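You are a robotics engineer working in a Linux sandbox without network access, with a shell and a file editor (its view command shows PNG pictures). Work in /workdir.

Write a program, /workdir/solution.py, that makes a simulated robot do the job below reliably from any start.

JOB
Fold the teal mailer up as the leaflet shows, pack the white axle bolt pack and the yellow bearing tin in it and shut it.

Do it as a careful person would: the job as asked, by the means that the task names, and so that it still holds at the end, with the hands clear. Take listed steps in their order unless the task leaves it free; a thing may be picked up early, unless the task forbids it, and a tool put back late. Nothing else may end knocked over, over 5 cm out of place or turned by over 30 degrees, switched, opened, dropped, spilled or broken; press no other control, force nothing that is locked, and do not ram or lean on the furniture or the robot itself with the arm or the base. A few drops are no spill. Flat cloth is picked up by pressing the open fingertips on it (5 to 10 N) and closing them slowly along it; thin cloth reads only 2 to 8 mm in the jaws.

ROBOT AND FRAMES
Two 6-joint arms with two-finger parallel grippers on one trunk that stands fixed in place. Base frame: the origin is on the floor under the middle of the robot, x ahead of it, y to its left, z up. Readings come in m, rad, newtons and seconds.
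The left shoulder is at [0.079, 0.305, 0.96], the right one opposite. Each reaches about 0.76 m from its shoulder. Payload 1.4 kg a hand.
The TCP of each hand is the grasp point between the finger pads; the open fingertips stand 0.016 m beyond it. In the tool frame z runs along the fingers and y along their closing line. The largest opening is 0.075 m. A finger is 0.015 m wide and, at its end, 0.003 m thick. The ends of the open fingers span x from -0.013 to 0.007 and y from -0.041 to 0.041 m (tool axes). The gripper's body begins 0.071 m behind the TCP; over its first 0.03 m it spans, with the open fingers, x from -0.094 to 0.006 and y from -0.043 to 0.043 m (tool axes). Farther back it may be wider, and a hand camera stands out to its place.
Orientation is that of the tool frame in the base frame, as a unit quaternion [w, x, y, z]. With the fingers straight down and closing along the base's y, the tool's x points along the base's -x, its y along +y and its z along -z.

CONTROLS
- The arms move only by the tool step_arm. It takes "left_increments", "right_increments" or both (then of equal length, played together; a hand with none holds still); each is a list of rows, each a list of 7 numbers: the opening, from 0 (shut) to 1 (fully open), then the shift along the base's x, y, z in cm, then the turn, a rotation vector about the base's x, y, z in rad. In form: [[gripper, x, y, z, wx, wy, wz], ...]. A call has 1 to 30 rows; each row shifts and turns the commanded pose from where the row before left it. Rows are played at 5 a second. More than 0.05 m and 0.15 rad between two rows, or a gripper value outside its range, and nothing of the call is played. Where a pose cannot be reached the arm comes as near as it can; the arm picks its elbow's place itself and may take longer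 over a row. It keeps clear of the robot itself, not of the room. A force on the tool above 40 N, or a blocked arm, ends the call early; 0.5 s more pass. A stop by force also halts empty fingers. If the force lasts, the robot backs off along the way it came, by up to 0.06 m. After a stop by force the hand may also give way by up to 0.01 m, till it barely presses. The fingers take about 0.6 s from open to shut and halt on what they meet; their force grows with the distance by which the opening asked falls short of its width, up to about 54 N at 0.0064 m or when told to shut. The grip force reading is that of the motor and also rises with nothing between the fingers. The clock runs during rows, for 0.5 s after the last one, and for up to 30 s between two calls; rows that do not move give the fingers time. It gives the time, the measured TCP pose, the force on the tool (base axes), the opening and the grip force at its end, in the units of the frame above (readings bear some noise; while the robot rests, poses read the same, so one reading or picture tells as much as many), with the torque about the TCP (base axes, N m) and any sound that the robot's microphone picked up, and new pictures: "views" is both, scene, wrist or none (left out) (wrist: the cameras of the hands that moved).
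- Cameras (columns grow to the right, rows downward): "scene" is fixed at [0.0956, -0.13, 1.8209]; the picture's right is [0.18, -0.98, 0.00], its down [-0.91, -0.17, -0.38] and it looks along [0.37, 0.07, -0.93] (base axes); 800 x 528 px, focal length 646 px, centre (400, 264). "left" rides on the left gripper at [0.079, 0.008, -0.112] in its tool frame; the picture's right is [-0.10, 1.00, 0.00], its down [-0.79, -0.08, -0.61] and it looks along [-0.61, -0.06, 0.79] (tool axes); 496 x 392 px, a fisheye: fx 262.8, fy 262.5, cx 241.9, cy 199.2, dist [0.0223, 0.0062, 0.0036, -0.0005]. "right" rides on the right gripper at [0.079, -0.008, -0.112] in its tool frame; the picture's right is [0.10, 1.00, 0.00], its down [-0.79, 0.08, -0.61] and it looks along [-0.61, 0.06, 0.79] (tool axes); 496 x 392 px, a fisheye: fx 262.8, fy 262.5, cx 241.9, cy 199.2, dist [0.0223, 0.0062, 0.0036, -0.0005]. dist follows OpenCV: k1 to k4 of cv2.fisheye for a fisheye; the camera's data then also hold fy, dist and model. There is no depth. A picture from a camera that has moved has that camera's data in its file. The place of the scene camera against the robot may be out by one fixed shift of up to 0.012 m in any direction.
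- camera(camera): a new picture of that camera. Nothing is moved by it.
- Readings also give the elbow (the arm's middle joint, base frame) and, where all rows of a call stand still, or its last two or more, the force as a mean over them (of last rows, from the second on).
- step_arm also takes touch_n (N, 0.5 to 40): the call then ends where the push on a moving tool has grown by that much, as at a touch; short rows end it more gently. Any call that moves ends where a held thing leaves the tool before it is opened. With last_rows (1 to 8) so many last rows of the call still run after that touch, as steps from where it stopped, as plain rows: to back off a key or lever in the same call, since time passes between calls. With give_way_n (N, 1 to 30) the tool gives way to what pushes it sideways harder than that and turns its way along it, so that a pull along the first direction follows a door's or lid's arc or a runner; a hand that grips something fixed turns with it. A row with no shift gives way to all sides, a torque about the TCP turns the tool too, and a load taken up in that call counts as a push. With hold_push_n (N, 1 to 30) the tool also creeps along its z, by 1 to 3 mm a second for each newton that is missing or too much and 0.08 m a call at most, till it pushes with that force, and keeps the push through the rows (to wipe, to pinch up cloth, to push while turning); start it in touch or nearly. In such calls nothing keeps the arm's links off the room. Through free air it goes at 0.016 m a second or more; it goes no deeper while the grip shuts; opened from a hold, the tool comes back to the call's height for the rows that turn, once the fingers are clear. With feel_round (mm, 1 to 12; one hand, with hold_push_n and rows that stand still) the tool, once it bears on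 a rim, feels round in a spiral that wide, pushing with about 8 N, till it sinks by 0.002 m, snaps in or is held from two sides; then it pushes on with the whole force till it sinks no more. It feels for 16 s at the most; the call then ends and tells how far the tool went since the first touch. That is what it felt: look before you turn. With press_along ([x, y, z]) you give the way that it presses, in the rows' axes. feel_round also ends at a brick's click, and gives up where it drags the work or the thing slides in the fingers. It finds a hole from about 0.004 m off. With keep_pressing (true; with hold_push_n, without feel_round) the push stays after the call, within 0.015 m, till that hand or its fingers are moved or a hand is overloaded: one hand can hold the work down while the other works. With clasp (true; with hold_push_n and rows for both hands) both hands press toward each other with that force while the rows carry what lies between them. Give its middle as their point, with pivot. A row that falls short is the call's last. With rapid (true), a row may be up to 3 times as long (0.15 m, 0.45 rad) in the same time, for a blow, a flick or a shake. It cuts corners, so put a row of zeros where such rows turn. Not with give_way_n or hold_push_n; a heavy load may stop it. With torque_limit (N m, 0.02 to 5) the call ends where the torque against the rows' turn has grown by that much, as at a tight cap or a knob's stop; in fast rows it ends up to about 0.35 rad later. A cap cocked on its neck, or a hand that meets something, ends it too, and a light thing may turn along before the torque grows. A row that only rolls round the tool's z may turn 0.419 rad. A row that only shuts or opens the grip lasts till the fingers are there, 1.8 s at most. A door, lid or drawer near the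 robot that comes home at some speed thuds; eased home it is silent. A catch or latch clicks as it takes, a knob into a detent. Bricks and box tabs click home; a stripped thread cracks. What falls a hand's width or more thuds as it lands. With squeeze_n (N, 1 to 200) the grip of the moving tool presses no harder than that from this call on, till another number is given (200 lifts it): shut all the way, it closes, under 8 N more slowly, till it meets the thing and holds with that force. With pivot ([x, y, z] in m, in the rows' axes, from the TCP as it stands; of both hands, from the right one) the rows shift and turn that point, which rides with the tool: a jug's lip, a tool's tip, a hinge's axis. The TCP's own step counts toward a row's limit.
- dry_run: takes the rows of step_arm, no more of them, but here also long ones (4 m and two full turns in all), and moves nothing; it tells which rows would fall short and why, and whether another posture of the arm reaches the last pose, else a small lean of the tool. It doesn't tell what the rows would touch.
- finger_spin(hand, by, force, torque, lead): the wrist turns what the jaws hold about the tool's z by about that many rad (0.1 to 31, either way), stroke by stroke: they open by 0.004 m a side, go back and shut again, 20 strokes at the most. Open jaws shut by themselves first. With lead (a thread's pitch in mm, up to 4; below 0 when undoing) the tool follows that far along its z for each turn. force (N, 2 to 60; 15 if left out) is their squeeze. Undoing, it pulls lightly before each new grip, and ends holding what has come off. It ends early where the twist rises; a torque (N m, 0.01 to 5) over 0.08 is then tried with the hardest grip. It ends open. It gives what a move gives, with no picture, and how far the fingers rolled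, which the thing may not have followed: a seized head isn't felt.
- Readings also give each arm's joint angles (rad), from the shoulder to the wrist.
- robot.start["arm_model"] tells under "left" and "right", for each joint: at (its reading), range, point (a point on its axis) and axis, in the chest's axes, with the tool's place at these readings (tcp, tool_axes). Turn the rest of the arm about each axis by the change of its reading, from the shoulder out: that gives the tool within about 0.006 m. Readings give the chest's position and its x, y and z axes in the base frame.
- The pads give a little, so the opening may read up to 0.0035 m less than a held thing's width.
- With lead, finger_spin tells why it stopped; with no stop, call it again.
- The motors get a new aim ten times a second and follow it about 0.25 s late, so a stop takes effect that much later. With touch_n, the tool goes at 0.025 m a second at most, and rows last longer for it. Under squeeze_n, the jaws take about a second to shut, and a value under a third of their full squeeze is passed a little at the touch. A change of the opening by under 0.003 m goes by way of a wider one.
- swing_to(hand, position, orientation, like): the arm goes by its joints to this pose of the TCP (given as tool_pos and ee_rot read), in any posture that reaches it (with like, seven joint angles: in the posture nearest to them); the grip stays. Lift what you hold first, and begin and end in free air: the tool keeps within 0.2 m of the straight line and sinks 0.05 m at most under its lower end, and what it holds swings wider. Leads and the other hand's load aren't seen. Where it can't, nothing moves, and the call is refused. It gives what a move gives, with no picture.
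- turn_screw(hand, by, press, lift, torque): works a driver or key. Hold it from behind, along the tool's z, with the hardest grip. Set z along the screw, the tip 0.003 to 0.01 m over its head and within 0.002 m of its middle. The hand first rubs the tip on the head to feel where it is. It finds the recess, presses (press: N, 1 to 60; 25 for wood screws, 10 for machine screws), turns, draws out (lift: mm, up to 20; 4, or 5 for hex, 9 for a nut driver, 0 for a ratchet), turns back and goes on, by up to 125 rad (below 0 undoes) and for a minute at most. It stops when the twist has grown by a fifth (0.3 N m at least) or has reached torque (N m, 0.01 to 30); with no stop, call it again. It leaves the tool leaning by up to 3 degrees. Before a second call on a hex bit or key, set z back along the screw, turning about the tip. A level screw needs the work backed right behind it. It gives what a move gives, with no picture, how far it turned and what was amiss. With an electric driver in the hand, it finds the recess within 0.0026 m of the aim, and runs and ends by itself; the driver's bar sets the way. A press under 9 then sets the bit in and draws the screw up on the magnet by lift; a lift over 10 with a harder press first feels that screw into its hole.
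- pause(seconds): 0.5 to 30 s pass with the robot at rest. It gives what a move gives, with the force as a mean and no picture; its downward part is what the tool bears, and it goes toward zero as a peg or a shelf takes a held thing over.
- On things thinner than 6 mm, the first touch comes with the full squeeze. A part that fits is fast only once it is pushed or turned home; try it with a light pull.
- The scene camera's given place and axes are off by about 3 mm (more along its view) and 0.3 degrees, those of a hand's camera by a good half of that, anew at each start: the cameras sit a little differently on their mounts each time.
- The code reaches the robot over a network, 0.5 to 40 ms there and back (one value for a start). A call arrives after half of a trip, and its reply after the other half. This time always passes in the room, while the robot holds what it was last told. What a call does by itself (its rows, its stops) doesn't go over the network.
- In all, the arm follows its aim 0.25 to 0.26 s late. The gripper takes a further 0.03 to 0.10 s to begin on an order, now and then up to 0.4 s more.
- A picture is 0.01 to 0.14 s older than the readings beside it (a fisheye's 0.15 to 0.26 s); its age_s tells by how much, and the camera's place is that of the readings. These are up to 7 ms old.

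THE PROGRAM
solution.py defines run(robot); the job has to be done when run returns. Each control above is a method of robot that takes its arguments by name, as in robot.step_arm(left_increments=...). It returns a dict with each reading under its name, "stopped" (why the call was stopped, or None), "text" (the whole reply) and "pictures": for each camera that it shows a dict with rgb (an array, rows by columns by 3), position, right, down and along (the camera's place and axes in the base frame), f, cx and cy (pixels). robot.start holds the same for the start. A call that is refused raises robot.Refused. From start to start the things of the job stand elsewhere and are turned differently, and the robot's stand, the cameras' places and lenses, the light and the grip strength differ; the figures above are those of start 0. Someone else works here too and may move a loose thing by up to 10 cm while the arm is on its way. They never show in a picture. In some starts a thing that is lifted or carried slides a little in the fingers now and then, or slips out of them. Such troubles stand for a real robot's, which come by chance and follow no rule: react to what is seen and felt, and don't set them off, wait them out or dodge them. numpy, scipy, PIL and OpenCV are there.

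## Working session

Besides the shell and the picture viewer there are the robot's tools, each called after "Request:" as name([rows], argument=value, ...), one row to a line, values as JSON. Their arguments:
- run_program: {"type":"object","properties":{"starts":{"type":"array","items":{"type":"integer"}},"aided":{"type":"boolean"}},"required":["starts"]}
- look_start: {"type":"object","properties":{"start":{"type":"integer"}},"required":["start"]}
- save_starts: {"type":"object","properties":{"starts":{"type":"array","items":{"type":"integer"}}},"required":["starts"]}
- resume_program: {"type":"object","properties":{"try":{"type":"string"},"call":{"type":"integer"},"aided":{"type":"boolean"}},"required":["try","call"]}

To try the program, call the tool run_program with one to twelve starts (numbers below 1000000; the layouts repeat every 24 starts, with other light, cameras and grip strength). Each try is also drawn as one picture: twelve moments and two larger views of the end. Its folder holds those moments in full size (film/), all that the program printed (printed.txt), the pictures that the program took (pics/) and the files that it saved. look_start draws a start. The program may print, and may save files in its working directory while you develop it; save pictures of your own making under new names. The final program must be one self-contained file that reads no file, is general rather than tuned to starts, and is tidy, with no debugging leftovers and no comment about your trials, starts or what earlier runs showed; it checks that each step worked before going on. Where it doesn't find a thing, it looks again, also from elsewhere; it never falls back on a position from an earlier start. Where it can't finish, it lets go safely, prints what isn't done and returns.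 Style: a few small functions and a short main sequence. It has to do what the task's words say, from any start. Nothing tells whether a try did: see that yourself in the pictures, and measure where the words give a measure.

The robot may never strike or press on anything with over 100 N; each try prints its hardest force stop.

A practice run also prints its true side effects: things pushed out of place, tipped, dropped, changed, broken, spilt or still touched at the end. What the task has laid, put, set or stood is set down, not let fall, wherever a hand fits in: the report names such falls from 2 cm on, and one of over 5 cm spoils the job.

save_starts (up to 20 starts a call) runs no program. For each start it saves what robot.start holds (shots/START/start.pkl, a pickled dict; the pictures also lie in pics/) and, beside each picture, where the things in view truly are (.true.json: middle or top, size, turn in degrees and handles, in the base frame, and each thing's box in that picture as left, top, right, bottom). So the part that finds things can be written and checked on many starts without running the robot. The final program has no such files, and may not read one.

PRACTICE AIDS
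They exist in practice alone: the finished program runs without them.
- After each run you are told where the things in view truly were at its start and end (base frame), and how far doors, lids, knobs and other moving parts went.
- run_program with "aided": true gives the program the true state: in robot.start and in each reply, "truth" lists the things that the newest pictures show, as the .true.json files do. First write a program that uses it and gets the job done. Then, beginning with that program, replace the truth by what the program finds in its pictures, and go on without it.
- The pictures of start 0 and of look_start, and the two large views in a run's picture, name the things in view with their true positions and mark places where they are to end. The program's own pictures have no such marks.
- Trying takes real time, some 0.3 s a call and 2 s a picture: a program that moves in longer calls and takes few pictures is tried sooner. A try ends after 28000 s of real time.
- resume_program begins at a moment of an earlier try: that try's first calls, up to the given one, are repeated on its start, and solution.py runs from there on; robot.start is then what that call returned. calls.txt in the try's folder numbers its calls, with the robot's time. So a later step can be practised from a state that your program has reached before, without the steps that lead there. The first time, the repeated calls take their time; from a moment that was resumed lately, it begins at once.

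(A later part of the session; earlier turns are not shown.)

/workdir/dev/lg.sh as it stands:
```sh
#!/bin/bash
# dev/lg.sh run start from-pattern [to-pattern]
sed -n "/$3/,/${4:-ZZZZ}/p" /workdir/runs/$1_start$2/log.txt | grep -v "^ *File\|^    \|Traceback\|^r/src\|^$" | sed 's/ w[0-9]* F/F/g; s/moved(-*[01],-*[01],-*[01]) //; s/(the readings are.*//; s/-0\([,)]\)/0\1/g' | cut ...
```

Request:
run_program(starts=[4,13,14,8,19,15], aided=true)

```text
start 4: the program ran to its end; ended at 682 s after 369 calls; force stops 0; side effects: none; picture: runs/050_start4/film.png
truly, at the start (base frame, m): teal mailer middle [0.408, -0.007, 0.741], turned -87.0 degrees; white axle bolt pack middle [0.44, -0.298, 0.751], turned -17.0 degrees; teal mailer inside top [0.412, -0.006, 0.743], turned -87.0 degrees; yellow bearing tin middle [0.468, 0.393, 0.75], turned 156.0 degrees; teal mailer right front ear middle [0.325, -0.133, 0.741], turned to -0.0 degrees (shut 90.0, open 0.0); teal mailer left inner wall middle [0.398, 0.186, 0.741], turned to 0.0 degrees (shut 90.0, open 0.0); teal mailer front wall middle [0.318, -0.011, 0.741], turned to 0.0 degrees (shut 90.0, open 0.0); teal mailer left wall top middle [0.4, 0.154, 0.741], turned to 0.0 degrees (shut 90.0, open 0.0); teal mailer left front ear middle [0.313, 0.111, 0.741], turned to -0.0 degrees (shut 90.0, open 0.0); teal mailer left outer wall middle [0.402, 0.121, 0.741], turned to 0.0 degrees (shut 90.0, open 0.0); teal mailer right outer wall middle [0.415, -0.134, 0.741], turned to 0.0 degrees (shut 90.0, open 0.0); teal mailer right wall top middle [0.417, -0.167, 0.741], turned to 0.0 degrees (shut 90.0, open 0.0); teal mailer right inner wall middle [0.418, -0.199, 0.741], turned to 0.0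 degrees (shut 90.0, open 0.0); teal mailer left back ear middle [0.492, 0.12, 0.741], turned to 0.0 degrees (shut 90.0, open 0.0); teal mailer right back ear middle [0.504, -0.124, 0.741], turned to 0.0 degrees (shut 90.0, open 0.0); teal mailer back wall middle [0.499, -0.002, 0.741], turned to -0.0 degrees (shut 90.0, open 0.0)
truly, at the end (base frame, m): teal mailer middle [0.326, 0.075, 0.741], turned -140.0 degrees; teal mailer left lid wing middle [0.392, 0.132, 0.818], turned to 88.8 degrees (shut 90.0, open 0.0); teal mailer left wall top middle [0.4, 0.136, 0.8], turned to 91.5 degrees (shut 90.0, open 0.0); teal mailer right lid wing middle [0.258, 0.022, 0.818], turned to 92.3 degrees (shut 90.0, open 0.0); teal mailer right wall top middle [0.253, 0.014, 0.8], turned to 91.7 degrees (shut 90.0, open 0.0); teal mailer left outer wall middle [0.402, 0.138, 0.771], turned to 89.5 degrees (shut 90.0, open 0.0); teal mailer right outer wall middle [0.25, 0.012, 0.771], turned to 89.5 degrees (shut 90.0, open 0.0); teal mailer right inner wall middle [0.256, 0.017, 0.771], turned to 87.6 degrees (shut 90.0, open 0.0); teal mailer tuck flap middle [0.286, 0.123, 0.865], turned to 46.2 degrees (shut 90.0, open 0.0); teal mailer lid middle [0.333, 0.066, 0.835], turned to 53.4 degrees (shut 90.0, open 0.0); teal mailer back wall middle [0.365, 0.028, 0.771], turned to 91.3 degrees (shut 90.0, open 0.0); teal mailer front wall middle [0.286, 0.123, 0.771], turned to 88.5 degrees (shut 90.0, open 0.0); paste pot middle [0.576, -0.385, 0.761], turned -100.0 degrees; mailer leaflet middle [0.838, 0.026, 0.873], turned -74.0 degrees
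truly, parts that move: teal mailer right front ear turns from 90 (shut) to 0 (open) degrees: -0 at the start, -22.9 to 160.1 on the way, 89.5 at the end; teal mailer left inner wall turns from 90 (shut) to 0 (open) degrees: 0 at the start, 0 to 111.3 on the way, 87.8 at the end; teal mailer front wall turns from 90 (shut) to 0 (open) degrees: 0 at the start, 0 to 144.5 on the way, 88.5 at the end; teal mailer left wall top turns from 90 (shut) to 0 (open) degrees: 0 at the start, -0.4 to 98.6 on the way, 91.5 at the end; teal mailer left front ear turns from 90 (shut) to 0 (open) degrees: -0 at the start, -22.9 to 165.8 on the way, 89.5 at the end; teal mailer left outer wall turns from 90 (shut) to 0 (open) degrees: 0 at the start, 0 to 90.5 on the way, 89.5 at the end; teal mailer right outer wall turns from 90 (shut) to 0 (open) degrees: 0 at the start, 0 to 90.5 on the way, 89.5 at the end; teal mailer right wall top turns from 90 (shut) to 0 (open) degrees: 0 at the start, -0.1 to 98.5 on the way, 91.7 at the end
FAILED in shut Trouble('the lid does not stay shut')

start 13: the program ran to its end; ended at 699 s after 380 calls; force stops 0; side effects: none; picture: runs/050_start13/film.png
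truly, at the start (base frame, m): teal mailer middle [0.459, 0.045, 0.741], turned -95.0 degrees; white axle bolt pack middle [0.505, -0.324, 0.751], turned 34.0 degrees; teal mailer inside top [0.463, 0.045, 0.743], turned -95.0 degrees; yellow bearing tin middle [0.44, 0.318, 0.75], turned -172.0 degrees; teal mailer right front ear middle [0.36, -0.07, 0.741], turned to -0.0 degrees (shut 90.0, open 0.0); teal mailer right inner wall middle [0.444, -0.148, 0.741], turned to 0.0 degrees (shut 90.0, open 0.0); teal mailer right wall top middle [0.446, -0.115, 0.741], turned to 0.0 degrees (shut 90.0, open 0.0); teal mailer right outer wall middle [0.449, -0.083, 0.741], turned to 0.0 degrees (shut 90.0, open 0.0); teal mailer front wall middle [0.369, 0.052, 0.741], turned to 0.0 degrees (shut 90.0, open 0.0); teal mailer right back ear middle [0.539, -0.084, 0.741], turned to 0.0 degrees (shut 90.0, open 0.0); teal mailer back wall middle [0.55, 0.038, 0.741], turned to -0.0 degrees (shut 90.0, open 0.0); teal mailer left front ear middle [0.379, 0.174, 0.741], turned to -0.0 degrees (shut 90.0, open 0.0); teal mailer right lid wing middle [0.632, -0.078, 0.741], turned to 0.0 degrees (shut 90.0, open 0.0); teal mailer left outer wall middle [0.469, 0.172, 0.741], turned to 0.0 degrees (shut 90.0, open 0.0); teal mailer left inner wall middle [0.474, 0.237, 0.741], turned to 0.0 degrees (shut 90.0, open 0.0); teal mailer lid middle [0.639, 0.031, 0.741], turned to -0.0 degrees (shut 90.0, open 0.0)
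truly, at the end (base frame, m): teal mailer middle [0.435, 0.035, 0.741], turned -115.0 degrees; teal mailer left wall top middle [0.476, 0.121, 0.801], turned to 89.4 degrees (shut 90.0, open 0.0); teal mailer right wall top middle [0.394, -0.051, 0.801], turned to 90.3 degrees (shut 90.0, open 0.0); teal mailer right front ear middle [0.36, -0.035, 0.772], turned to 89.5 degrees (shut 90.0, open 0.0); teal mailer left outer wall middle [0.477, 0.124, 0.771], turned to 89.5 degrees (shut 90.0, open 0.0); teal mailer right outer wall middle [0.392, -0.054, 0.771], turned to 89.5 degrees (shut 90.0, open 0.0); teal mailer left lid wing middle [0.473, 0.113, 0.776], turned to 89.7 degrees (shut 90.0, open 0.0); teal mailer left inner wall middle [0.474, 0.117, 0.772], turned to 89.9 degrees (shut 90.0, open 0.0); teal mailer right inner wall middle [0.395, -0.048, 0.771], turned to 89.0 degrees (shut 90.0, open 0.0); teal mailer right lid wing middle [0.399, -0.043, 0.776], turned to 92.2 degrees (shut 90.0, open 0.0); teal mailer lid middle [0.436, 0.034, 0.798], turned to 92.2 degrees (shut 90.0, open 0.0); teal mailer front wall middle [0.377, 0.063, 0.771], turned to 84.6 degrees (shut 90.0, open 0.0); teal mailer tuck flap middle [0.382, 0.06, 0.77], turned to 87.1 degrees (shut 90.0, open 0.0); teal mailer back wall middle [0.49, 0.009, 0.771], turned to 90.0 degrees (shut 90.0, open 0.0)
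truly, parts that move: teal mailer right front ear turns from 90 (shut) to 0 (open) degrees: -0 at the start, -13.6 to 164.9 on the way, 89.5 at the end; teal mailer right inner wall turns from 90 (shut) to 0 (open) degrees: 0 at the start, 0 to 109.7 on the way, 89 at the end; teal mailer right wall top turns from 90 (shut) to 0 (open) degrees: 0 at the start, -0.2 to 97.3 on the way, 90.3 at the end; teal mailer right outer wall turns from 90 (shut) to 0 (open) degrees: 0 at the start, 0 to 90.5 on the way, 89.5 at the end; teal mailer front wall turns from 90 (shut) to 0 (open) degrees: 0 at the start, 0 to 141.3 on the way, 84.6 at the end; teal mailer right back ear turns from 90 (shut) to 0 (open) degrees: 0 at the start, -31.9 to 150 on the way, 89.5 at the end; teal mailer back wall turns from 90 (shut) to 0 (open) degrees: -0 at the start, -0.1 to 149 on the way, 90 at the end; teal mailer left front ear turns from 90 (shut) to 0 (open) degrees: -0 at the start, -13.6 to 161.5 on the way, 89.5 at the end
done 380

start 14: the program ran to its end; ended at 919 s after 497 calls; force stops 3, the hardest at 40 N; side effects: none; picture: runs/050_start14/film.png
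truly, at the start (base frame, m): teal mailer middle [0.456, -0.012, 0.741], turned 130.0 degrees; white axle bolt pack middle [0.491, -0.299, 0.751], turned 10.0 degrees; teal mailer inside top [0.453, -0.015, 0.743], turned 130.0 degrees; yellow bearing tin middle [0.502, 0.314, 0.75], turned -117.0 degrees; teal mailer lid middle [0.319, -0.128, 0.741], turned to -0.0 degrees (shut 90.0, open 0.0); teal mailer back wall middle [0.387, -0.071, 0.741], turned to -0.0 degrees (shut 90.0, open 0.0); teal mailer tuck flap middle [0.253, -0.184, 0.741], turned to -0.0 degrees (shut 90.0, open 0.0); teal mailer right lid wing middle [0.247, -0.046, 0.741], turned to 0.0 degrees (shut 90.0, open 0.0); teal mailer right inner wall middle [0.332, 0.136, 0.741], turned to 0.0 degrees (shut 90.0, open 0.0); teal mailer right wall top middle [0.353, 0.111, 0.741], turned to 0.0 degrees (shut 90.0, open 0.0); teal mailer left lid wing middle [0.388, -0.212, 0.741], turned to 0.0 degrees (shut 90.0, open 0.0); teal mailer right outer wall middle [0.374, 0.086, 0.741], turned to 0.0 degrees (shut 90.0, open 0.0); teal mailer right back ear middle [0.309, 0.024, 0.741], turned to 0.0 degrees (shut 90.0, open 0.0); teal mailer left back ear middle [0.467, -0.163, 0.741], turned to 0.0 degrees (shut 90.0, open 0.0); teal mailer right front ear middle [0.446, 0.139, 0.741], turned to -0.0 degrees (shut 90.0, open 0.0); teal mailer left outer wall middle [0.539, -0.11, 0.741], turned to 0.0 degrees (shut 90.0, open 0.0)
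truly, at the end (base frame, m): teal mailer middle [0.348, 0.057, 0.741], turned -130.0 degrees; teal mailer right lid wing middle [0.29, -0.008, 0.818], turned to 91.5 degrees (shut 90.0, open 0.0); teal mailer left lid wing middle [0.401, 0.125, 0.818], turned to 90.6 degrees (shut 90.0, open 0.0); teal mailer right wall top middle [0.287, -0.016, 0.8], turned to 91.5 degrees (shut 90.0, open 0.0); teal mailer left wall top middle [0.409, 0.13, 0.801], turned to 86.7 degrees (shut 90.0, open 0.0); teal mailer right outer wall middle [0.285, -0.019, 0.771], turned to 89.5 degrees (shut 90.0, open 0.0); teal mailer left outer wall middle [0.411, 0.133, 0.771], turned to 89.5 degrees (shut 90.0, open 0.0); teal mailer right inner wall middle [0.289, -0.013, 0.771], turned to 87.8 degrees (shut 90.0, open 0.0); teal mailer left inner wall middle [0.406, 0.127, 0.772], turned to 92.6 degrees (shut 90.0, open 0.0); teal mailer lid middle [0.356, 0.05, 0.835], turned to 53.6 degrees (shut 90.0, open 0.0); teal mailer tuck flap middle [0.299, 0.098, 0.865], turned to 44.0 degrees (shut 90.0, open 0.0); teal mailer back wall middle [0.395, 0.018, 0.771], turned to 91.3 degrees (shut 90.0, open 0.0); teal mailer front wall middle [0.3, 0.097, 0.771], turned to 88.7 degrees (shut 90.0, open 0.0)
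truly, parts that move: teal mailer lid turns from 90 (shut) to 0 (open) degrees: -0 at the start, -0.7 to 85.7 on the way, 53.6 at the end; teal mailer back wall turns from 90 (shut) to 0 (open) degrees: -0 at the start, -0.2 to 91.3 on the way, 91.3 at the end; teal mailer tuck flap turns from 90 (shut) to 0 (open) degrees: -0 at the start, -0.7 to 87.9 on the way, 44 at the end; teal mailer right lid wing turns from 90 (shut) to 0 (open) degrees: 0 at the start, -0.2 to 153.9 on the way, 91.5 at the end; teal mailer right inner wall turns from 90 (shut) to 0 (open) degrees: 0 at the start, 0 to 106.8 on the way, 87.8 at the end; teal mailer right wall top turns from 90 (shut) to 0 (open) degrees: 0 at the start, -0.2 to 94 on the way, 91.5 at the end; teal mailer left lid wing turns from 90 (shut) to 0 (open) degrees: 0 at the start, 0 to 152.6 on the way, 90.6 at the end; teal mailer right outer wall turns from 90 (shut) to 0 (open) degrees: 0 at the start, 0 to 90.5 on the way, 89.5 at the end
FAILED in shut Trouble('the lid does not stay shut')

start 8: the program ran to its end; ended at 352 s after 213 calls; force stops 1, the hardest at 40 N; side effects: none; picture: runs/050_start8/film.png
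truly, at the start (base frame, m): teal mailer middle [0.444, 0.015, 0.741], turned -178.0 degrees; white axle bolt pack middle [0.311, -0.257, 0.751], turned -109.0 degrees; teal mailer inside top [0.444, 0.011, 0.743], turned -178.0 degrees; yellow bearing tin middle [0.414, 0.347, 0.75], turned -84.0 degrees; teal mailer right back ear middle [0.324, -0.078, 0.741], turned to 0.0 degrees (shut 90.0, open 0.0); teal mailer right lid wing middle [0.34, -0.169, 0.741], turned to 0.0 degrees (shut 90.0, open 0.0); teal mailer right outer wall middle [0.316, 0.012, 0.741], turned to -0.0 degrees (shut 90.0, open 0.0); teal mailer right wall top middle [0.283, 0.011, 0.741], turned to 0.0 degrees (shut 90.0, open 0.0); teal mailer back wall middle [0.447, -0.076, 0.741], turned to -0.0 degrees (shut 90.0, open 0.0); teal mailer lid middle [0.449, -0.165, 0.741], turned to -0.0 degrees (shut 90.0, open 0.0); teal mailer right inner wall middle [0.251, 0.01, 0.741], turned to 0.0 degrees (shut 90.0, open 0.0); teal mailer right front ear middle [0.319, 0.102, 0.741], turned to -0.0 degrees (shut 90.0, open 0.0); teal mailer tuck flap middle [0.452, -0.251, 0.741], turned to -0.0 degrees (shut 90.0, open 0.0); teal mailer front wall middle [0.442, 0.106, 0.741], turned to 0.0 degrees (shut 90.0, open 0.0); teal mailer left lid wing middle [0.558, -0.163, 0.741], turned to 0.0 degrees (shut 90.0, open 0.0); teal mailer left back ear middle [0.569, -0.071, 0.741], turned to 0.0 degrees (shut 90.0, open 0.0)
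truly, at the end (base frame, m): teal mailer middle [0.395, -0.004, 0.741], turned -96.0 degrees; white axle bolt pack middle [0.399, -0.501, 0.751], turned -180.0 degrees; teal mailer inside top [0.399, -0.005, 0.743], turned -96.0 degrees; yellow bearing tin middle [0.577, 0.39, 0.75], turned -91.0 degrees; teal mailer left outer wall middle [0.408, 0.123, 0.742], turned to 0.1 degrees (shut 90.0, open 0.0); teal mailer front wall middle [0.306, 0.005, 0.749], turned to 14.1 degrees (shut 90.0, open 0.0); teal mailer left wall top middle [0.412, 0.156, 0.742], turned to -0.2 degrees (shut 90.0, open 0.0); teal mailer left back ear middle [0.497, 0.108, 0.742], turned to 0.2 degrees (shut 90.0, open 0.0); teal mailer left front ear middle [0.319, 0.126, 0.748], turned to 0.0 degrees (shut 90.0, open 0.0); teal mailer back wall middle [0.486, -0.014, 0.742], turned to 0.0 degrees (shut 90.0, open 0.0); teal mailer right front ear middle [0.294, -0.117, 0.748], turned to 0.2 degrees (shut 90.0, open 0.0); teal mailer left inner wall middle [0.415, 0.188, 0.742], turned to 0.1 degrees (shut 90.0, open 0.0); teal mailer right outer wall middle [0.382, -0.132, 0.742], turned to 0.1 degrees (shut 90.0, open 0.0); teal mailer right wall top middle [0.379, -0.164, 0.742], turned to -0.1 degrees (shut 90.0, open 0.0); teal mailer left lid wing middle [0.587, 0.085, 0.742], turned to 0.1 degrees (shut 90.0, open 0.0); teal mailer lid middle [0.575, -0.023, 0.742], turned to -0.0 degrees (shut 90.0, open 0.0)
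truly, parts that move: teal mailer right back ear turns from 90 (shut) to 0 (open) degrees: 0 at the start, 0 to 0.5 on the way, 0.4 at the end; teal mailer right lid wing turns from 90 (shut) to 0 (open) degrees: 0 at the start, 0 to 0.1 on the way, 0.1 at the end; teal mailer right outer wall turns from 90 (shut) to 0 (open) degrees: -0 at the start, -0 to 0.3 on the way, 0.1 at the end; teal mailer right wall top turns from 90 (shut) to 0 (open) degrees: 0 at the start, -0.2 to 0 on the way, -0.1 at the end; teal mailer back wall turns from 90 (shut) to 0 (open) degrees: -0 at the start, -0 to -0 on the way, 0 at the end; teal mailer lid turns from 90 (shut) to 0 (open) degrees: -0 at the start, -0 to 0.1 on the way, -0 at the end; teal mailer right inner wall turns from 90 (shut) to 0 (open) degrees: 0 at the start, 0 to 0.2 on the way, 0.1 at the end; teal mailer right front ear turns from 90 (shut) to 0 (open) degrees: -0 at the start, -0 to 0.3 on the way, 0.2 at the end
FAILED in fold_front Trouble('the front wall does not stand')

start 19: the program ran to its end; ended at 165 s after 117 calls; force stops 0; side effects: none; picture: runs/050_start19/film.png
truly, at the start (base frame, m): teal mailer middle [0.441, -0.072, 0.741], turned 31.0 degrees; white axle bolt pack middle [0.31, -0.311, 0.751], turned 17.0 degrees; teal mailer inside top [0.439, -0.069, 0.743], turned 31.0 degrees; yellow bearing tin middle [0.486, 0.287, 0.75], turned -128.0 degrees; teal mailer lid middle [0.348, 0.082, 0.741], turned to -0.0 degrees (shut 90.0, open 0.0); teal mailer left front ear middle [0.384, -0.212, 0.741], turned to -0.0 degrees (shut 90.0, open 0.0); teal mailer left outer wall middle [0.332, -0.139, 0.741], turned to 0.0 degrees (shut 90.0, open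 0.0); teal mailer left wall top middle [0.304, -0.156, 0.741], turned to 0.0 degrees (shut 90.0, open 0.0); teal mailer tuck flap middle [0.303, 0.155, 0.741], turned to -0.0 degrees (shut 90.0, open 0.0); teal mailer left inner wall middle [0.276, -0.173, 0.741], turned to 0.0 degrees (shut 90.0, open 0.0); teal mailer left lid wing middle [0.254, 0.027, 0.741], turned to 0.0 degrees (shut 90.0, open 0.0); teal mailer back wall middle [0.394, 0.006, 0.741], turned to -0.0 degrees (shut 90.0, open 0.0); teal mailer right lid wing middle [0.44, 0.14, 0.741], turned to 0.0 degrees (shut 90.0, open 0.0); teal mailer left back ear middle [0.29, -0.059, 0.741], turned to 0.0 degrees (shut 90.0, open 0.0); teal mailer front wall middle [0.489, -0.15, 0.741], turned to 0.0 degrees (shut 90.0, open 0.0); teal mailer right back ear middle [0.499, 0.068, 0.741], turned to 0.0 degrees (shut 90.0, open 0.0)
truly, at the end (base frame, m): teal mailer middle [0.398, -0.014, 0.741], turned -87.0 degrees; white axle bolt pack middle [0.4, -0.498, 0.751], turned 0.0 degrees; teal mailer inside top [0.402, -0.013, 0.743], turned -87.0 degrees; yellow bearing tin middle [0.577, 0.391, 0.75], turned -127.0 degrees; teal mailer right inner wall middle [0.409, -0.206, 0.742], turned to 0.1 degrees (shut 90.0, open 0.0); teal mailer left inner wall middle [0.387, 0.179, 0.742], turned to 0.2 degrees (shut 90.0, open 0.0); teal mailer right wall top middle [0.407, -0.174, 0.742], turned to -0.1 degrees (shut 90.0, open 0.0); teal mailer left wall top middle [0.389, 0.147, 0.742], turned to -0.2 degrees (shut 90.0, open 0.0); teal mailer right outer wall middle [0.405, -0.141, 0.742], turned to 0.0 degrees (shut 90.0, open 0.0); teal mailer left outer wall middle [0.39, 0.114, 0.742], turned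 to 0.0 degrees (shut 90.0, open 0.0); teal mailer right front ear middle [0.315, -0.141, 0.742], turned to 0.1 degrees (shut 90.0, open 0.0); teal mailer left back ear middle [0.48, 0.114, 0.742], turned to 0.1 degrees (shut 90.0, open 0.0); teal mailer right back ear middle [0.494, -0.131, 0.742], turned to 0.1 degrees (shut 90.0, open 0.0); teal mailer left front ear middle [0.301, 0.103, 0.742], turned to 0.2 degrees (shut 90.0, open 0.0); teal mailer left lid wing middle [0.573, 0.105, 0.742], turned to 0.2 degrees (shut 90.0, open 0.0); teal mailer front wall middle [0.307, -0.019, 0.742], turned to 0.2 degrees (shut 90.0, open 0.0)
truly, parts that move: teal mailer lid turns from 90 (shut) to 0 (open) degrees: -0 at the start, -0 to 0.1 on the way, -0 at the end; teal mailer left front ear turns from 90 (shut) to 0 (open) degrees: -0 at the start, -0 to 0.2 on the way, 0.2 at the end; teal mailer left outer wall turns from 90 (shut) to 0 (open) degrees: 0 at the start, 0 to 0.1 on the way, 0 at the end; teal mailer left wall top turns from 90 (shut) to 0 (open) degrees: 0 at the start, -0.2 to 0 on the way, -0.2 at the end; teal mailer tuck flap turns from 90 (shut) to 0 (open) degrees: -0 at the start, -0 to 0.1 on the way, 0 at the end; teal mailer left inner wall turns from 90 (shut) to 0 (open) degrees: 0 at the start, 0 to 0.2 on the way, 0.2 at the end; teal mailer left lid wing turns from 90 (shut) to 0 (open) degrees: 0 at the start, 0 to 0.2 on the way, 0.2 at the end; teal mailer back wall turns from 90 (shut) to 0 (open) degrees: -0 at the start, -0 to -0 on the way, -0 at the end
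FAILED in lay_straight Trouble('the blank could not be laid straight')

start 15: the program ran to its end; ended at 490 s after 276 calls; force stops 0; side effects: none; picture: runs/050_start15/film.png
truly, at the start (base frame, m): teal mailer middle [0.555, 0.056, 0.741], turned 57.0 degrees; white axle bolt pack middle [0.411, -0.368, 0.751], turned 22.0 degrees; teal mailer inside top [0.552, 0.059, 0.743], turned 57.0 degrees; yellow bearing tin middle [0.419, 0.319, 0.75], turned 92.0 degrees; teal mailer left inner wall middle [0.449, -0.105, 0.741], turned to 0.0 degrees (shut 90.0, open 0.0); teal mailer left back ear middle [0.413, 0.004, 0.741], turned to 0.0 degrees (shut 90.0, open 0.0); teal mailer left wall top middle [0.467, -0.078, 0.741], turned to 0.0 degrees (shut 90.0, open 0.0); teal mailer tuck flap middle [0.333, 0.203, 0.741], turned to -0.0 degrees (shut 90.0, open 0.0); teal mailer left lid wing middle [0.343, 0.066, 0.741], turned to 0.0 degrees (shut 90.0, open 0.0); teal mailer lid middle [0.404, 0.156, 0.741], turned to -0.0 degrees (shut 90.0, open 0.0); teal mailer left outer wall middle [0.485, -0.051, 0.741], turned to 0.0 degrees (shut 90.0, open 0.0); teal mailer back wall middle [0.479, 0.107, 0.741], turned to -0.0 degrees (shut 90.0, open 0.0); teal mailer right lid wing middle [0.463, 0.247, 0.741], turned to 0.0 degrees (shut 90.0, open 0.0); teal mailer left front ear middle [0.563, -0.095, 0.741], turned to -0.0 degrees (shut 90.0, open 0.0); teal mailer right back ear middle [0.548, 0.208, 0.741], turned to 0.0 degrees (shut 90.0, open 0.0); teal mailer front wall middle [0.631, 0.006, 0.741], turned to 0.0 degrees (shut 90.0, open 0.0)
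truly, at the end (base frame, m): teal mailer middle [0.324, 0.111, 0.742], turned -139.0 degrees; white axle bolt pack middle [0.424, -0.499, 0.751], turned 0.0 degrees; teal mailer inside top [0.327, 0.107, 0.743], turned -139.0 degrees; yellow bearing tin middle [0.601, 0.389, 0.75], turned 89.0 degrees; teal mailer left front ear middle [0.371, 0.242, 0.769], turned to -13.3 degrees (shut 90.0, open 0.0); teal mailer right front ear middle [0.187, 0.084, 0.769], turned to -13.3 degrees (shut 90.0, open 0.0); teal mailer left wall top middle [0.446, 0.215, 0.742], turned to -0.2 degrees (shut 90.0, open 0.0); teal mailer right wall top middle [0.202, 0.006, 0.741], turned to -0.1 degrees (shut 90.0, open 0.0); teal mailer left inner wall middle [0.471, 0.236, 0.741], turned to 0.2 degrees (shut 90.0, open 0.0); teal mailer right inner wall middle [0.177, -0.015, 0.741], turned to 0.1 degrees (shut 90.0, open 0.0); teal mailer left outer wall middle [0.421, 0.194, 0.742], turned to -0.0 degrees (shut 90.0, open 0.0); teal mailer right outer wall middle [0.227, 0.027, 0.741], turned to -0.5 degrees (shut 90.0, open 0.0); teal mailer right back ear middle [0.285, -0.031, 0.761], turned to 1.3 degrees (shut 90.0, open 0.0); teal mailer left back ear middle [0.47, 0.128, 0.761], turned to 1.4 degrees (shut 90.0, open 0.0); teal mailer front wall middle [0.283, 0.159, 0.771], turned to 86.6 degrees (shut 90.0, open 0.0); teal mailer right lid wing middle [0.338, -0.072, 0.826], turned to 12.5 degrees (shut 90.0, open 0.0)
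truly, parts that move: teal mailer left inner wall turns from 90 (shut) to 0 (open) degrees: 0 at the start, 0 to 0.8 on the way, 0.2 at the end; teal mailer left back ear turns from 90 (shut) to 0 (open) degrees: 0 at the start, -0.1 to 1.4 on the way, 1.4 at the end; teal mailer left wall top turns from 90 (shut) to 0 (open) degrees: 0 at the start, -0.3 to 1.1 on the way, -0.2 at the end; teal mailer tuck flap turns from 90 (shut) to 0 (open) degrees: -0 at the start, -0 to 0.7 on the way, 0 at the end; teal mailer left lid wing turns from 90 (shut) to 0 (open) degrees: 0 at the start, 0 to 1.1 on the way, 1 at the end; teal mailer lid turns from 90 (shut) to 0 (open) degrees: -0 at the start, -0 to 7.1 on the way, 0.8 at the end; teal mailer left outer wall turns from 90 (shut) to 0 (open) degrees: 0 at the start, 0 to 3 on the way, -0 at the end; teal mailer back wall turns from 90 (shut) to 0 (open) degrees: -0 at the start, -0.2 to 85.2 on the way, 41.8 at the end
FAILED in fold_back Trouble('the back wall does not stand')
```

```bash
cd /workdir; for s in 13 4 14; do echo "-- $s"; dev/lg.sh 050 $s "== fold_wings" | grep -v "curled\|turned: l.*lw=\|turned: l.*rw=\|front:8" ; done
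```

```text
-- 13
== fold_wings from call 298 place [438.  -3. -92.]
  look310 s 0.90 box(-1,-1,0) back:89(91) lid:2(-1)
  look321 s 0.90 box(0,0,0) lw:97(90) lid:1(-1)
  look335 s 0.82 box(4,-2,0) back:88(90) lid:1(-1)
  look346 s 0.74 box(2,-1,1) rw:88(92) lid:3(-1)
#351 t647 turned: l[-45,-61,28]F[1,3,-13] r[62,45,186]F[-3,1,-2] box(2,-1,1) tuck=88 lid=0 back=90
#353 t652 free: l[-45,-61,28]F[-1,2,-13] r[172,-40,200]F[1,-1,0] box(2,-1,1) tuck=51 lid=1 back=90
== shut from call 361 place [ 426.   38. -116.]
  look362 r 0.92 box(3,-4,-1) back:90(90?) lid:2(1) tuck:54(51)
#365 t666 entry: r[37,60,143]F[1,-3,-2] box(3,-4,-1) tuck=57 lid=9 back=90 front=88 lw=90 rw=92
#367 t669 pinched: r[36,41,157]F[-5,5,-6] box(3,-4,-1) tuck=114 lid=17 back=90 front=88 lw=90 rw=92
#369 t673 in: r[28,-24,92]F[-1,0,-2] box(-3,9,0) tuck=107 lid=78 back=90 front=88 lw=90 rw=92
#371 t676 upright: r[35,-16,81]F[-2,0,-1] box(-2,9,1) tuck=94 lid=82 back=90 front=84 lw=90 rw=92
#373 t678 down: r[36,-16,65]F[-2,1,-8] box(-2,9,1) tuck=87 lid=92 back=90 front=84 lw=90 rw=92
#376 t696 shut: r[35,-48,134]F[-1,-1,1] box(-2,9,1) tuck=87 lid=92 back=90 front=85 lw=90 rw=92
#379 t699 end: box(-2,9,1) rfe=90 ri=89 rt=90 ro=90 front=85 rbe~90 back=90 lfe=90 rw=92 lo=90 li=90 lid=92 lt=89 lbe~90 lw=90 tuck=87
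-- 4
== fold_wings from call 287 place [403.  -5. -92.]
  look297 s 0.92 box(-3,-1,0) back:89(91) lid:3(0)
  look308 s 0.91 box(-3,1,0) lw:97(89) lid:2(-1)
  look322 s 0.93 box(1,-1,0) back:88(91) lid:2(0)
  look333 s 0.94 box(0,-1,0) rw:77(93) lid:2(-1)
#338 t629 turned: l[-40,-62,34]F[0,1,-11] r[58,42,185]F[-3,2,-2] box(0,0,0) tuck=88 lid=-2 back=90
#340 t634 free: l[-40,-62,34]F[0,1,-12] r[169,-43,202]F[-1,3,1] box(0,0,0) tuck=52 lid=2 back=90
== shut from call 348 place [ 396.   39. -116.]
  look349 r 0.92 box(0,-4,0) back:90(90?) lid:2(2) tuck:54(52)
#352 t648 entry: r[32,60,145]F[1,-1,-2] box(0,-4,0) tuck=53 lid=8 back=90 front=88 lw=89 rw=92
#354 t651 pinched: r[39,55,134]F[-2,-1,0] box(2,-15,-5) tuck=51 lid=14 back=91 front=88 lw=89 rw=92
#356 t655 in: r[23,-21,106]F[-4,0,-6] box(-7,-54,-19) tuck=50 lid=72 back=91 front=88 lw=89 rw=92
#358 t658 upright: r[28,-17,83]F[-4,1,-2] box(-2,-76,-24) tuck=48 lid=74 back=91 front=88 lw=89 rw=92
#360 t659 down: r[29,-19,64]F[-2,-1,-7] box(-2,-77,-24) tuck=48 lid=85 back=91 front=88 lw=89 rw=92
#363 t678 shut: r[33,-51,134]F[-2,1,3] box(-2,-79,-24) tuck=46 lid=53 back=91 front=88 lw=89 rw=92
#366 t680 end: box(-2,-79,-24) rfe~90 li~88 front=88 lt=92 lfe~90 lo=90 ro=90 rt=92 ri=88 lbe~90 rbe~90 back=91 lw=89 lid=53 tuck=46 rw=92
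<run_path>.Trouble: the lid does not stay shut
-- 14
== fold_wings from call 415 place [410.  -3. -91.]
  look425 s 0.94 box(1,1,0) back:88(89) lid:2(0)
  look436 s 0.95 box(1,2,-1) lw:82(91) lid:1(0)
  look450 s 0.90 box(3,1,-1) back:89(89) lid:1(0)
  look461 s 0.91 box(1,3,0) rw:95(92) lid:0(0)
#466 t864 turned: l[-42,-62,27]F[0,2,-13] r[60,45,185]F[-2,1,-2] box(1,3,0) tuck=88 lid=2 back=89
#468 t869 free: l[-42,-62,27]F[0,1,-13] r[172,-39,199]F[-1,3,3] box(1,3,0) tuck=51 lid=3 back=89
== shut from call 476 place [ 394.   39. -116.]
  look477 r 0.91 moved(0,2,0) box(2,-1,0) back:90(89?) lid:2(3) tuck:54(51)
#480 t883 entry: r[34,64,144]F[3,-5,-1] box(2,-1,0) tuck=53 lid=10 back=89 front=89 lw=91 rw=92
#482 t886 pinched: r[42,57,132]F[2,-3,0] box(4,-16,-5) tuck=51 lid=11 back=91 front=89 lw=91 rw=92
#484 t890 in: r[27,-18,98]F[-3,0,-4] box(-1,-30,-8) tuck=50 lid=85 back=91 front=88 lw=91 rw=92
#486 t893 upright: r[32,-15,80]F[-3,1,-1] box(5,-51,-14) tuck=44 lid=82 back=91 front=89 lw=91 rw=92
#488 t895 down: r[33,-15,69]F[-3,1,-10] box(5,-51,-14) tuck=44 lid=86 back=91 front=89 lw=91 rw=92
#491 t914 shut: r[33,-48,134]F[4,-2,2] box(4,-51,-14) tuck=44 lid=54 back=91 front=89 lw=91 rw=92
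#494 t916 end: box(4,-51,-14) lid=54 back=91 tuck=44 rw=92 ri=88 rt=92 lw=91 ro=90 rbe~90 lbe~90 rfe~90 lo=90 lt=87 front=89 li=93 lfe~90
  look497 r 0.80 moved(-2,2,1) box(2,3,-1) lid:55(54) front:92(89)
<run_path>.Trouble: the lid does not stay shut
```

```bash
cd /workdir; dev/lg.sh 050 8 "== fold_front" | head -34; echo; dev/lg.sh 050 19 "== lay_straight" | tail -12; echo;  dev/lg.sh 050 15 "== fold_back" | head -24
```

```text
== fold_front from call 91 place [396.  -4. -96.]
  look96 r 0.91 box(-1,3,0) front:2(0)
#98 t138 pressed: r[40,-54,-1]F[1,1,-23]
#99 t145 shut: r[40,-57,-1]F[1,1,-24]
#101 t150 rocked: r[38,-65,0]F[-3,-1,-19] box(0,-2,0) front=8
  look104 r 0.86 moved(-1,-3,0) box(0,2,0) front:6(8)
  | 105 right hand out of reach, approached as far as the arm can: row 6 (row 6: the arm would meet the robot's body; short by 0.021 m and
  | 109 right hand out of reach, approached as far as the arm can: row 8 (row 8: the arm would meet the robot's body; short by 0.004 m and
#112 t165 held: l[-52,5,3]F[1,1,-19] r[20,-133,24]F[-1,0,0] box(0,2,0) front=8
  look117 r 0.91 moved(2,0,0) box(-2,2,0) front:9(8)
#119 t180 pressed: r[42,-55,-2]F[1,-1,-24]
#120 t187 shut: r[42,-55,-2]F[0,1,-24]
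  | 121 stopped in row 16 (right hand): the force on the tool passed its limit at 40 N 
#122 t190 rocked: r[44,-59,5]F[2,-2,0] box(-1,3,0) front=14
  look125 r 0.76 moved(-2,0,0) box(0,4,0) front:10(14)
  | 126 right hand out of reach, approached as far as the arm can: row 7 (row 7: the arm would meet the robot's body; short by 0.008 m and
  | 130 right hand out of reach, approached as far as the arm can: row 4 (row 4: the arm would meet the robot's body; short by 0.005 m and
#133 t205 held: l[-53,4,2]F[1,0,-18] r[20,-131,22]F[-1,-1,-1] box(0,4,0) front=14
  look138 r 0.81 moved(3,0,0) box(-2,3,0) front:23(14)
  | 139 right hand out of reach, approached as far as the arm can: row 5 (row 5: the arm would meet the robot's body; short by 0.003 m and
  | 143 right hand out of reach, approached as far as the arm can: row 9 (row 9: the arm would meet the robot's body; short by 0.008 m and
#146 t229 held: l[-54,6,2]F[1,1,-18] r[20,-131,22]F[0,0,0] box(-2,3,0) front=14
  look151 r 0.78 box(-2,3,0) front:25(14)
  | 152 right hand out of reach, approached as far as the arm can: row 5 (row 5: the arm would meet the robot's body; short by 0.003 m and
  | 156 right hand out of reach, approached as far as the arm can: row 8 (row 8: the arm would meet the robot's body; short by 0.005 m and
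#159 t252 held: l[-54,7,3]F[1,0,-18] r[18,-131,24]F[-1,0,-1] box(-2,3,0) front=14
  look164 r 0.82 box(-2,3,0) front:22(14)
  | 165 right hand out of reach, approached as far as the arm can: row 6 (row 6: the arm would meet the robot's body; short by 0.019 m and
  | 169 right hand out of reach, approached as far as the arm can: row 8 (row 8: the arm would meet the robot's body; short by 0.005 m and
#172 t275 held: l[-56,4,2]F[1,1,-18] r[21,-132,24]F[-1,0,-1] box(-2,3,0) front=14
  look177 r 0.78 box(-3,4,0) front:26(14)
  | 178 right hand out of reach, approached as far as the arm can: row 6 (row 6: the arm would meet the robot's body; short by 0.02 m and 
  | 182 right hand out of reach, approached as far as the arm can: row 9 (row 9: the arm would meet the robot's body; short by 0.007 m and
#185 t298 held: l[-55,6,3]F[1,0,-18] r[21,-131,24]F[0,0,-1] box(-3,4,0) front=14

#97 t138 pressed: l[-194,1,3]F[-1,-2,-11] r[193,-1,5]F[0,0,-11]
#98 t140 dragged: l[-195,5,3]F[-1,8,-13] r[190,-4,5]F[-2,-4,-12]
  look101 s 0.96 moved(5,-6,6) box(-1,-1,0) 
#103 t146 pressed: l[-194,0,3]F[0,-1,-10] r[193,-1,5]F[1,1,-12]
#104 t148 dragged: l[-194,4,3]F[-2,7,-11] r[189,-4,5]F[-2,-5,-14]
  look107 s 0.96 moved(5,-6,6) box(-1,0,0) 
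#109 t154 pressed: l[-195,1,3]F[0,0,-11] r[192,0,4]F[0,0,-11]
#110 t156 dragged: l[-196,3,3]F[-2,7,-10] r[189,-3,5]F[-2,-4,-13]
  look113 s 0.96 moved(5,-5,5) box(-1,0,0) 
#115 t162 pressed: l[-194,0,3]F[-1,0,-12] r[194,-1,4]F[0,0,-11]
#116 t164 dragged: l[-196,3,3]F[-2,3,-9] r[190,-3,5]F[-2,-3,-12]
<run_path>.Trouble: the blank could not be laid straight

== fold_back from call 172 place [460. -17. -78.]
  look175 l 0.92 moved(1,-2,0) box(2,-6,0) front:86(88)
  look181 l 0.90 moved(3,1,0) box(4,-1,0) front:86(85)
#183 t303 under: l[-58,-66,61]F[0,0,1] r[81,190,25]F[-3,4,-1]
#186 t306 free: l[-48,-68,101]F[0,0,1] r[81,190,25]F[-1,2,0] box(-5,-2,3,t11,z14) front=87 back=1 lid=0 rw=2
#191 t321 raised: l[-22,23,3]F[2,4,-17] r[82,78,127]F[1,-2,0] box(-7,1,4) back=85 lid=7 rw=15
  look195 l 0.63 moved(-5,5,4) box(-3,-3,0) back:42(41) front:88(87) lid:1(1)
#201 t355 held: l[-199,-9,4]F[0,3,-16] r[89,-27,11]F[-1,-2,-1] box(-21,-69,-19) back=68 lid=0 rw=13 lw~1 rbe=5 front~87
  look206 r 0.10 FAIL box(-21,-69,-19) front:88(87) back:88(42?) rfe:0(-13?) rbe:-16(1)
  look208 r 0.59 moved(2,-3,1) box(-1,0,0) front:88(87) back:89(42?) rfe:-1(-13?) rbe:-17(1)
  look209 s 0.87 box(0,0,0) back:41(42?) lid:1(1?)
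LIMIT left [473. 240. 852.] -0.03
LIMIT left [473. 240. 772.] -0.03
LIMIT left [473. 240. 760.] -0.03
LIMIT left [455. 256. 712.] -0.02
  | 214 right hand out of reach, approached as far as the arm can: row 28 (row 28: the arm would meet the robot's body; short by 0.009 m a
#217 t400 held: l[-200,-8,4]F[-1,2,-16] r[100,-16,23]F[-1,-1,0] box(-18,-63,-17) back=66 lid=1 rw=15 lw~1 rbe=2 front~87
LIMIT left [473. 240. 760.] -0.03
LIMIT left [473. 240. 852.] -0.03
  look222 r 0.10 FAIL box(-19,-64,-17) front:88(87?) back:88(42?) rfe:-1(-13) rbe:-16(1)
  look224 r 0.44 FAIL box(1,-2,1) front:87(87) back:88(42?) rfe:-1(-13) rbe:-17(1)
  look225 s 0.67 box(2,-2,0) front:86(87) back:88(42?) rfe:0(-13) rbe:-16(1)
  look226 s 0.71 box(1,-2,0) back:43(42?) lid:-0(1?)
LIMIT right [ 290. -148.  824.] -0.53
```

```bash
cd /workdir; ls; ls src dev; wc -l src/*.py
```

```text
dev
pics
runs
shots
solution.py
src
start0
dev:
all.py
base0.py
cam0.py
check.py
e1.py
e10.py
e11.py
e12.py
e13.py
e14.py
e15.py
e16.py
e17.py
e18.py
e19.py
e2.py
e3.py
e4.py
e5.py
e6.py
e7.py
e8.py
e9.py
ed.py
fake.py
full.py
kin0.py
lab.py
lg.sh
mont.py
p1.py
rect.py
relook.py
t.py
x.sh

src:
10_geometry.py
20_arms.py
30_vision.py
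35_plan.py
40_cell.py
50_touch.py
55_arrange.py
60_fold.py
70_shut.py
  129 src/10_geometry.py
  190 src/20_arms.py
  250 src/30_vision.py
   89 src/35_plan.py
  150 src/40_cell.py
   69 src/50_touch.py
  201 src/55_arrange.py
  271 src/60_fold.py
  120 src/70_shut.py
 1469 total
```

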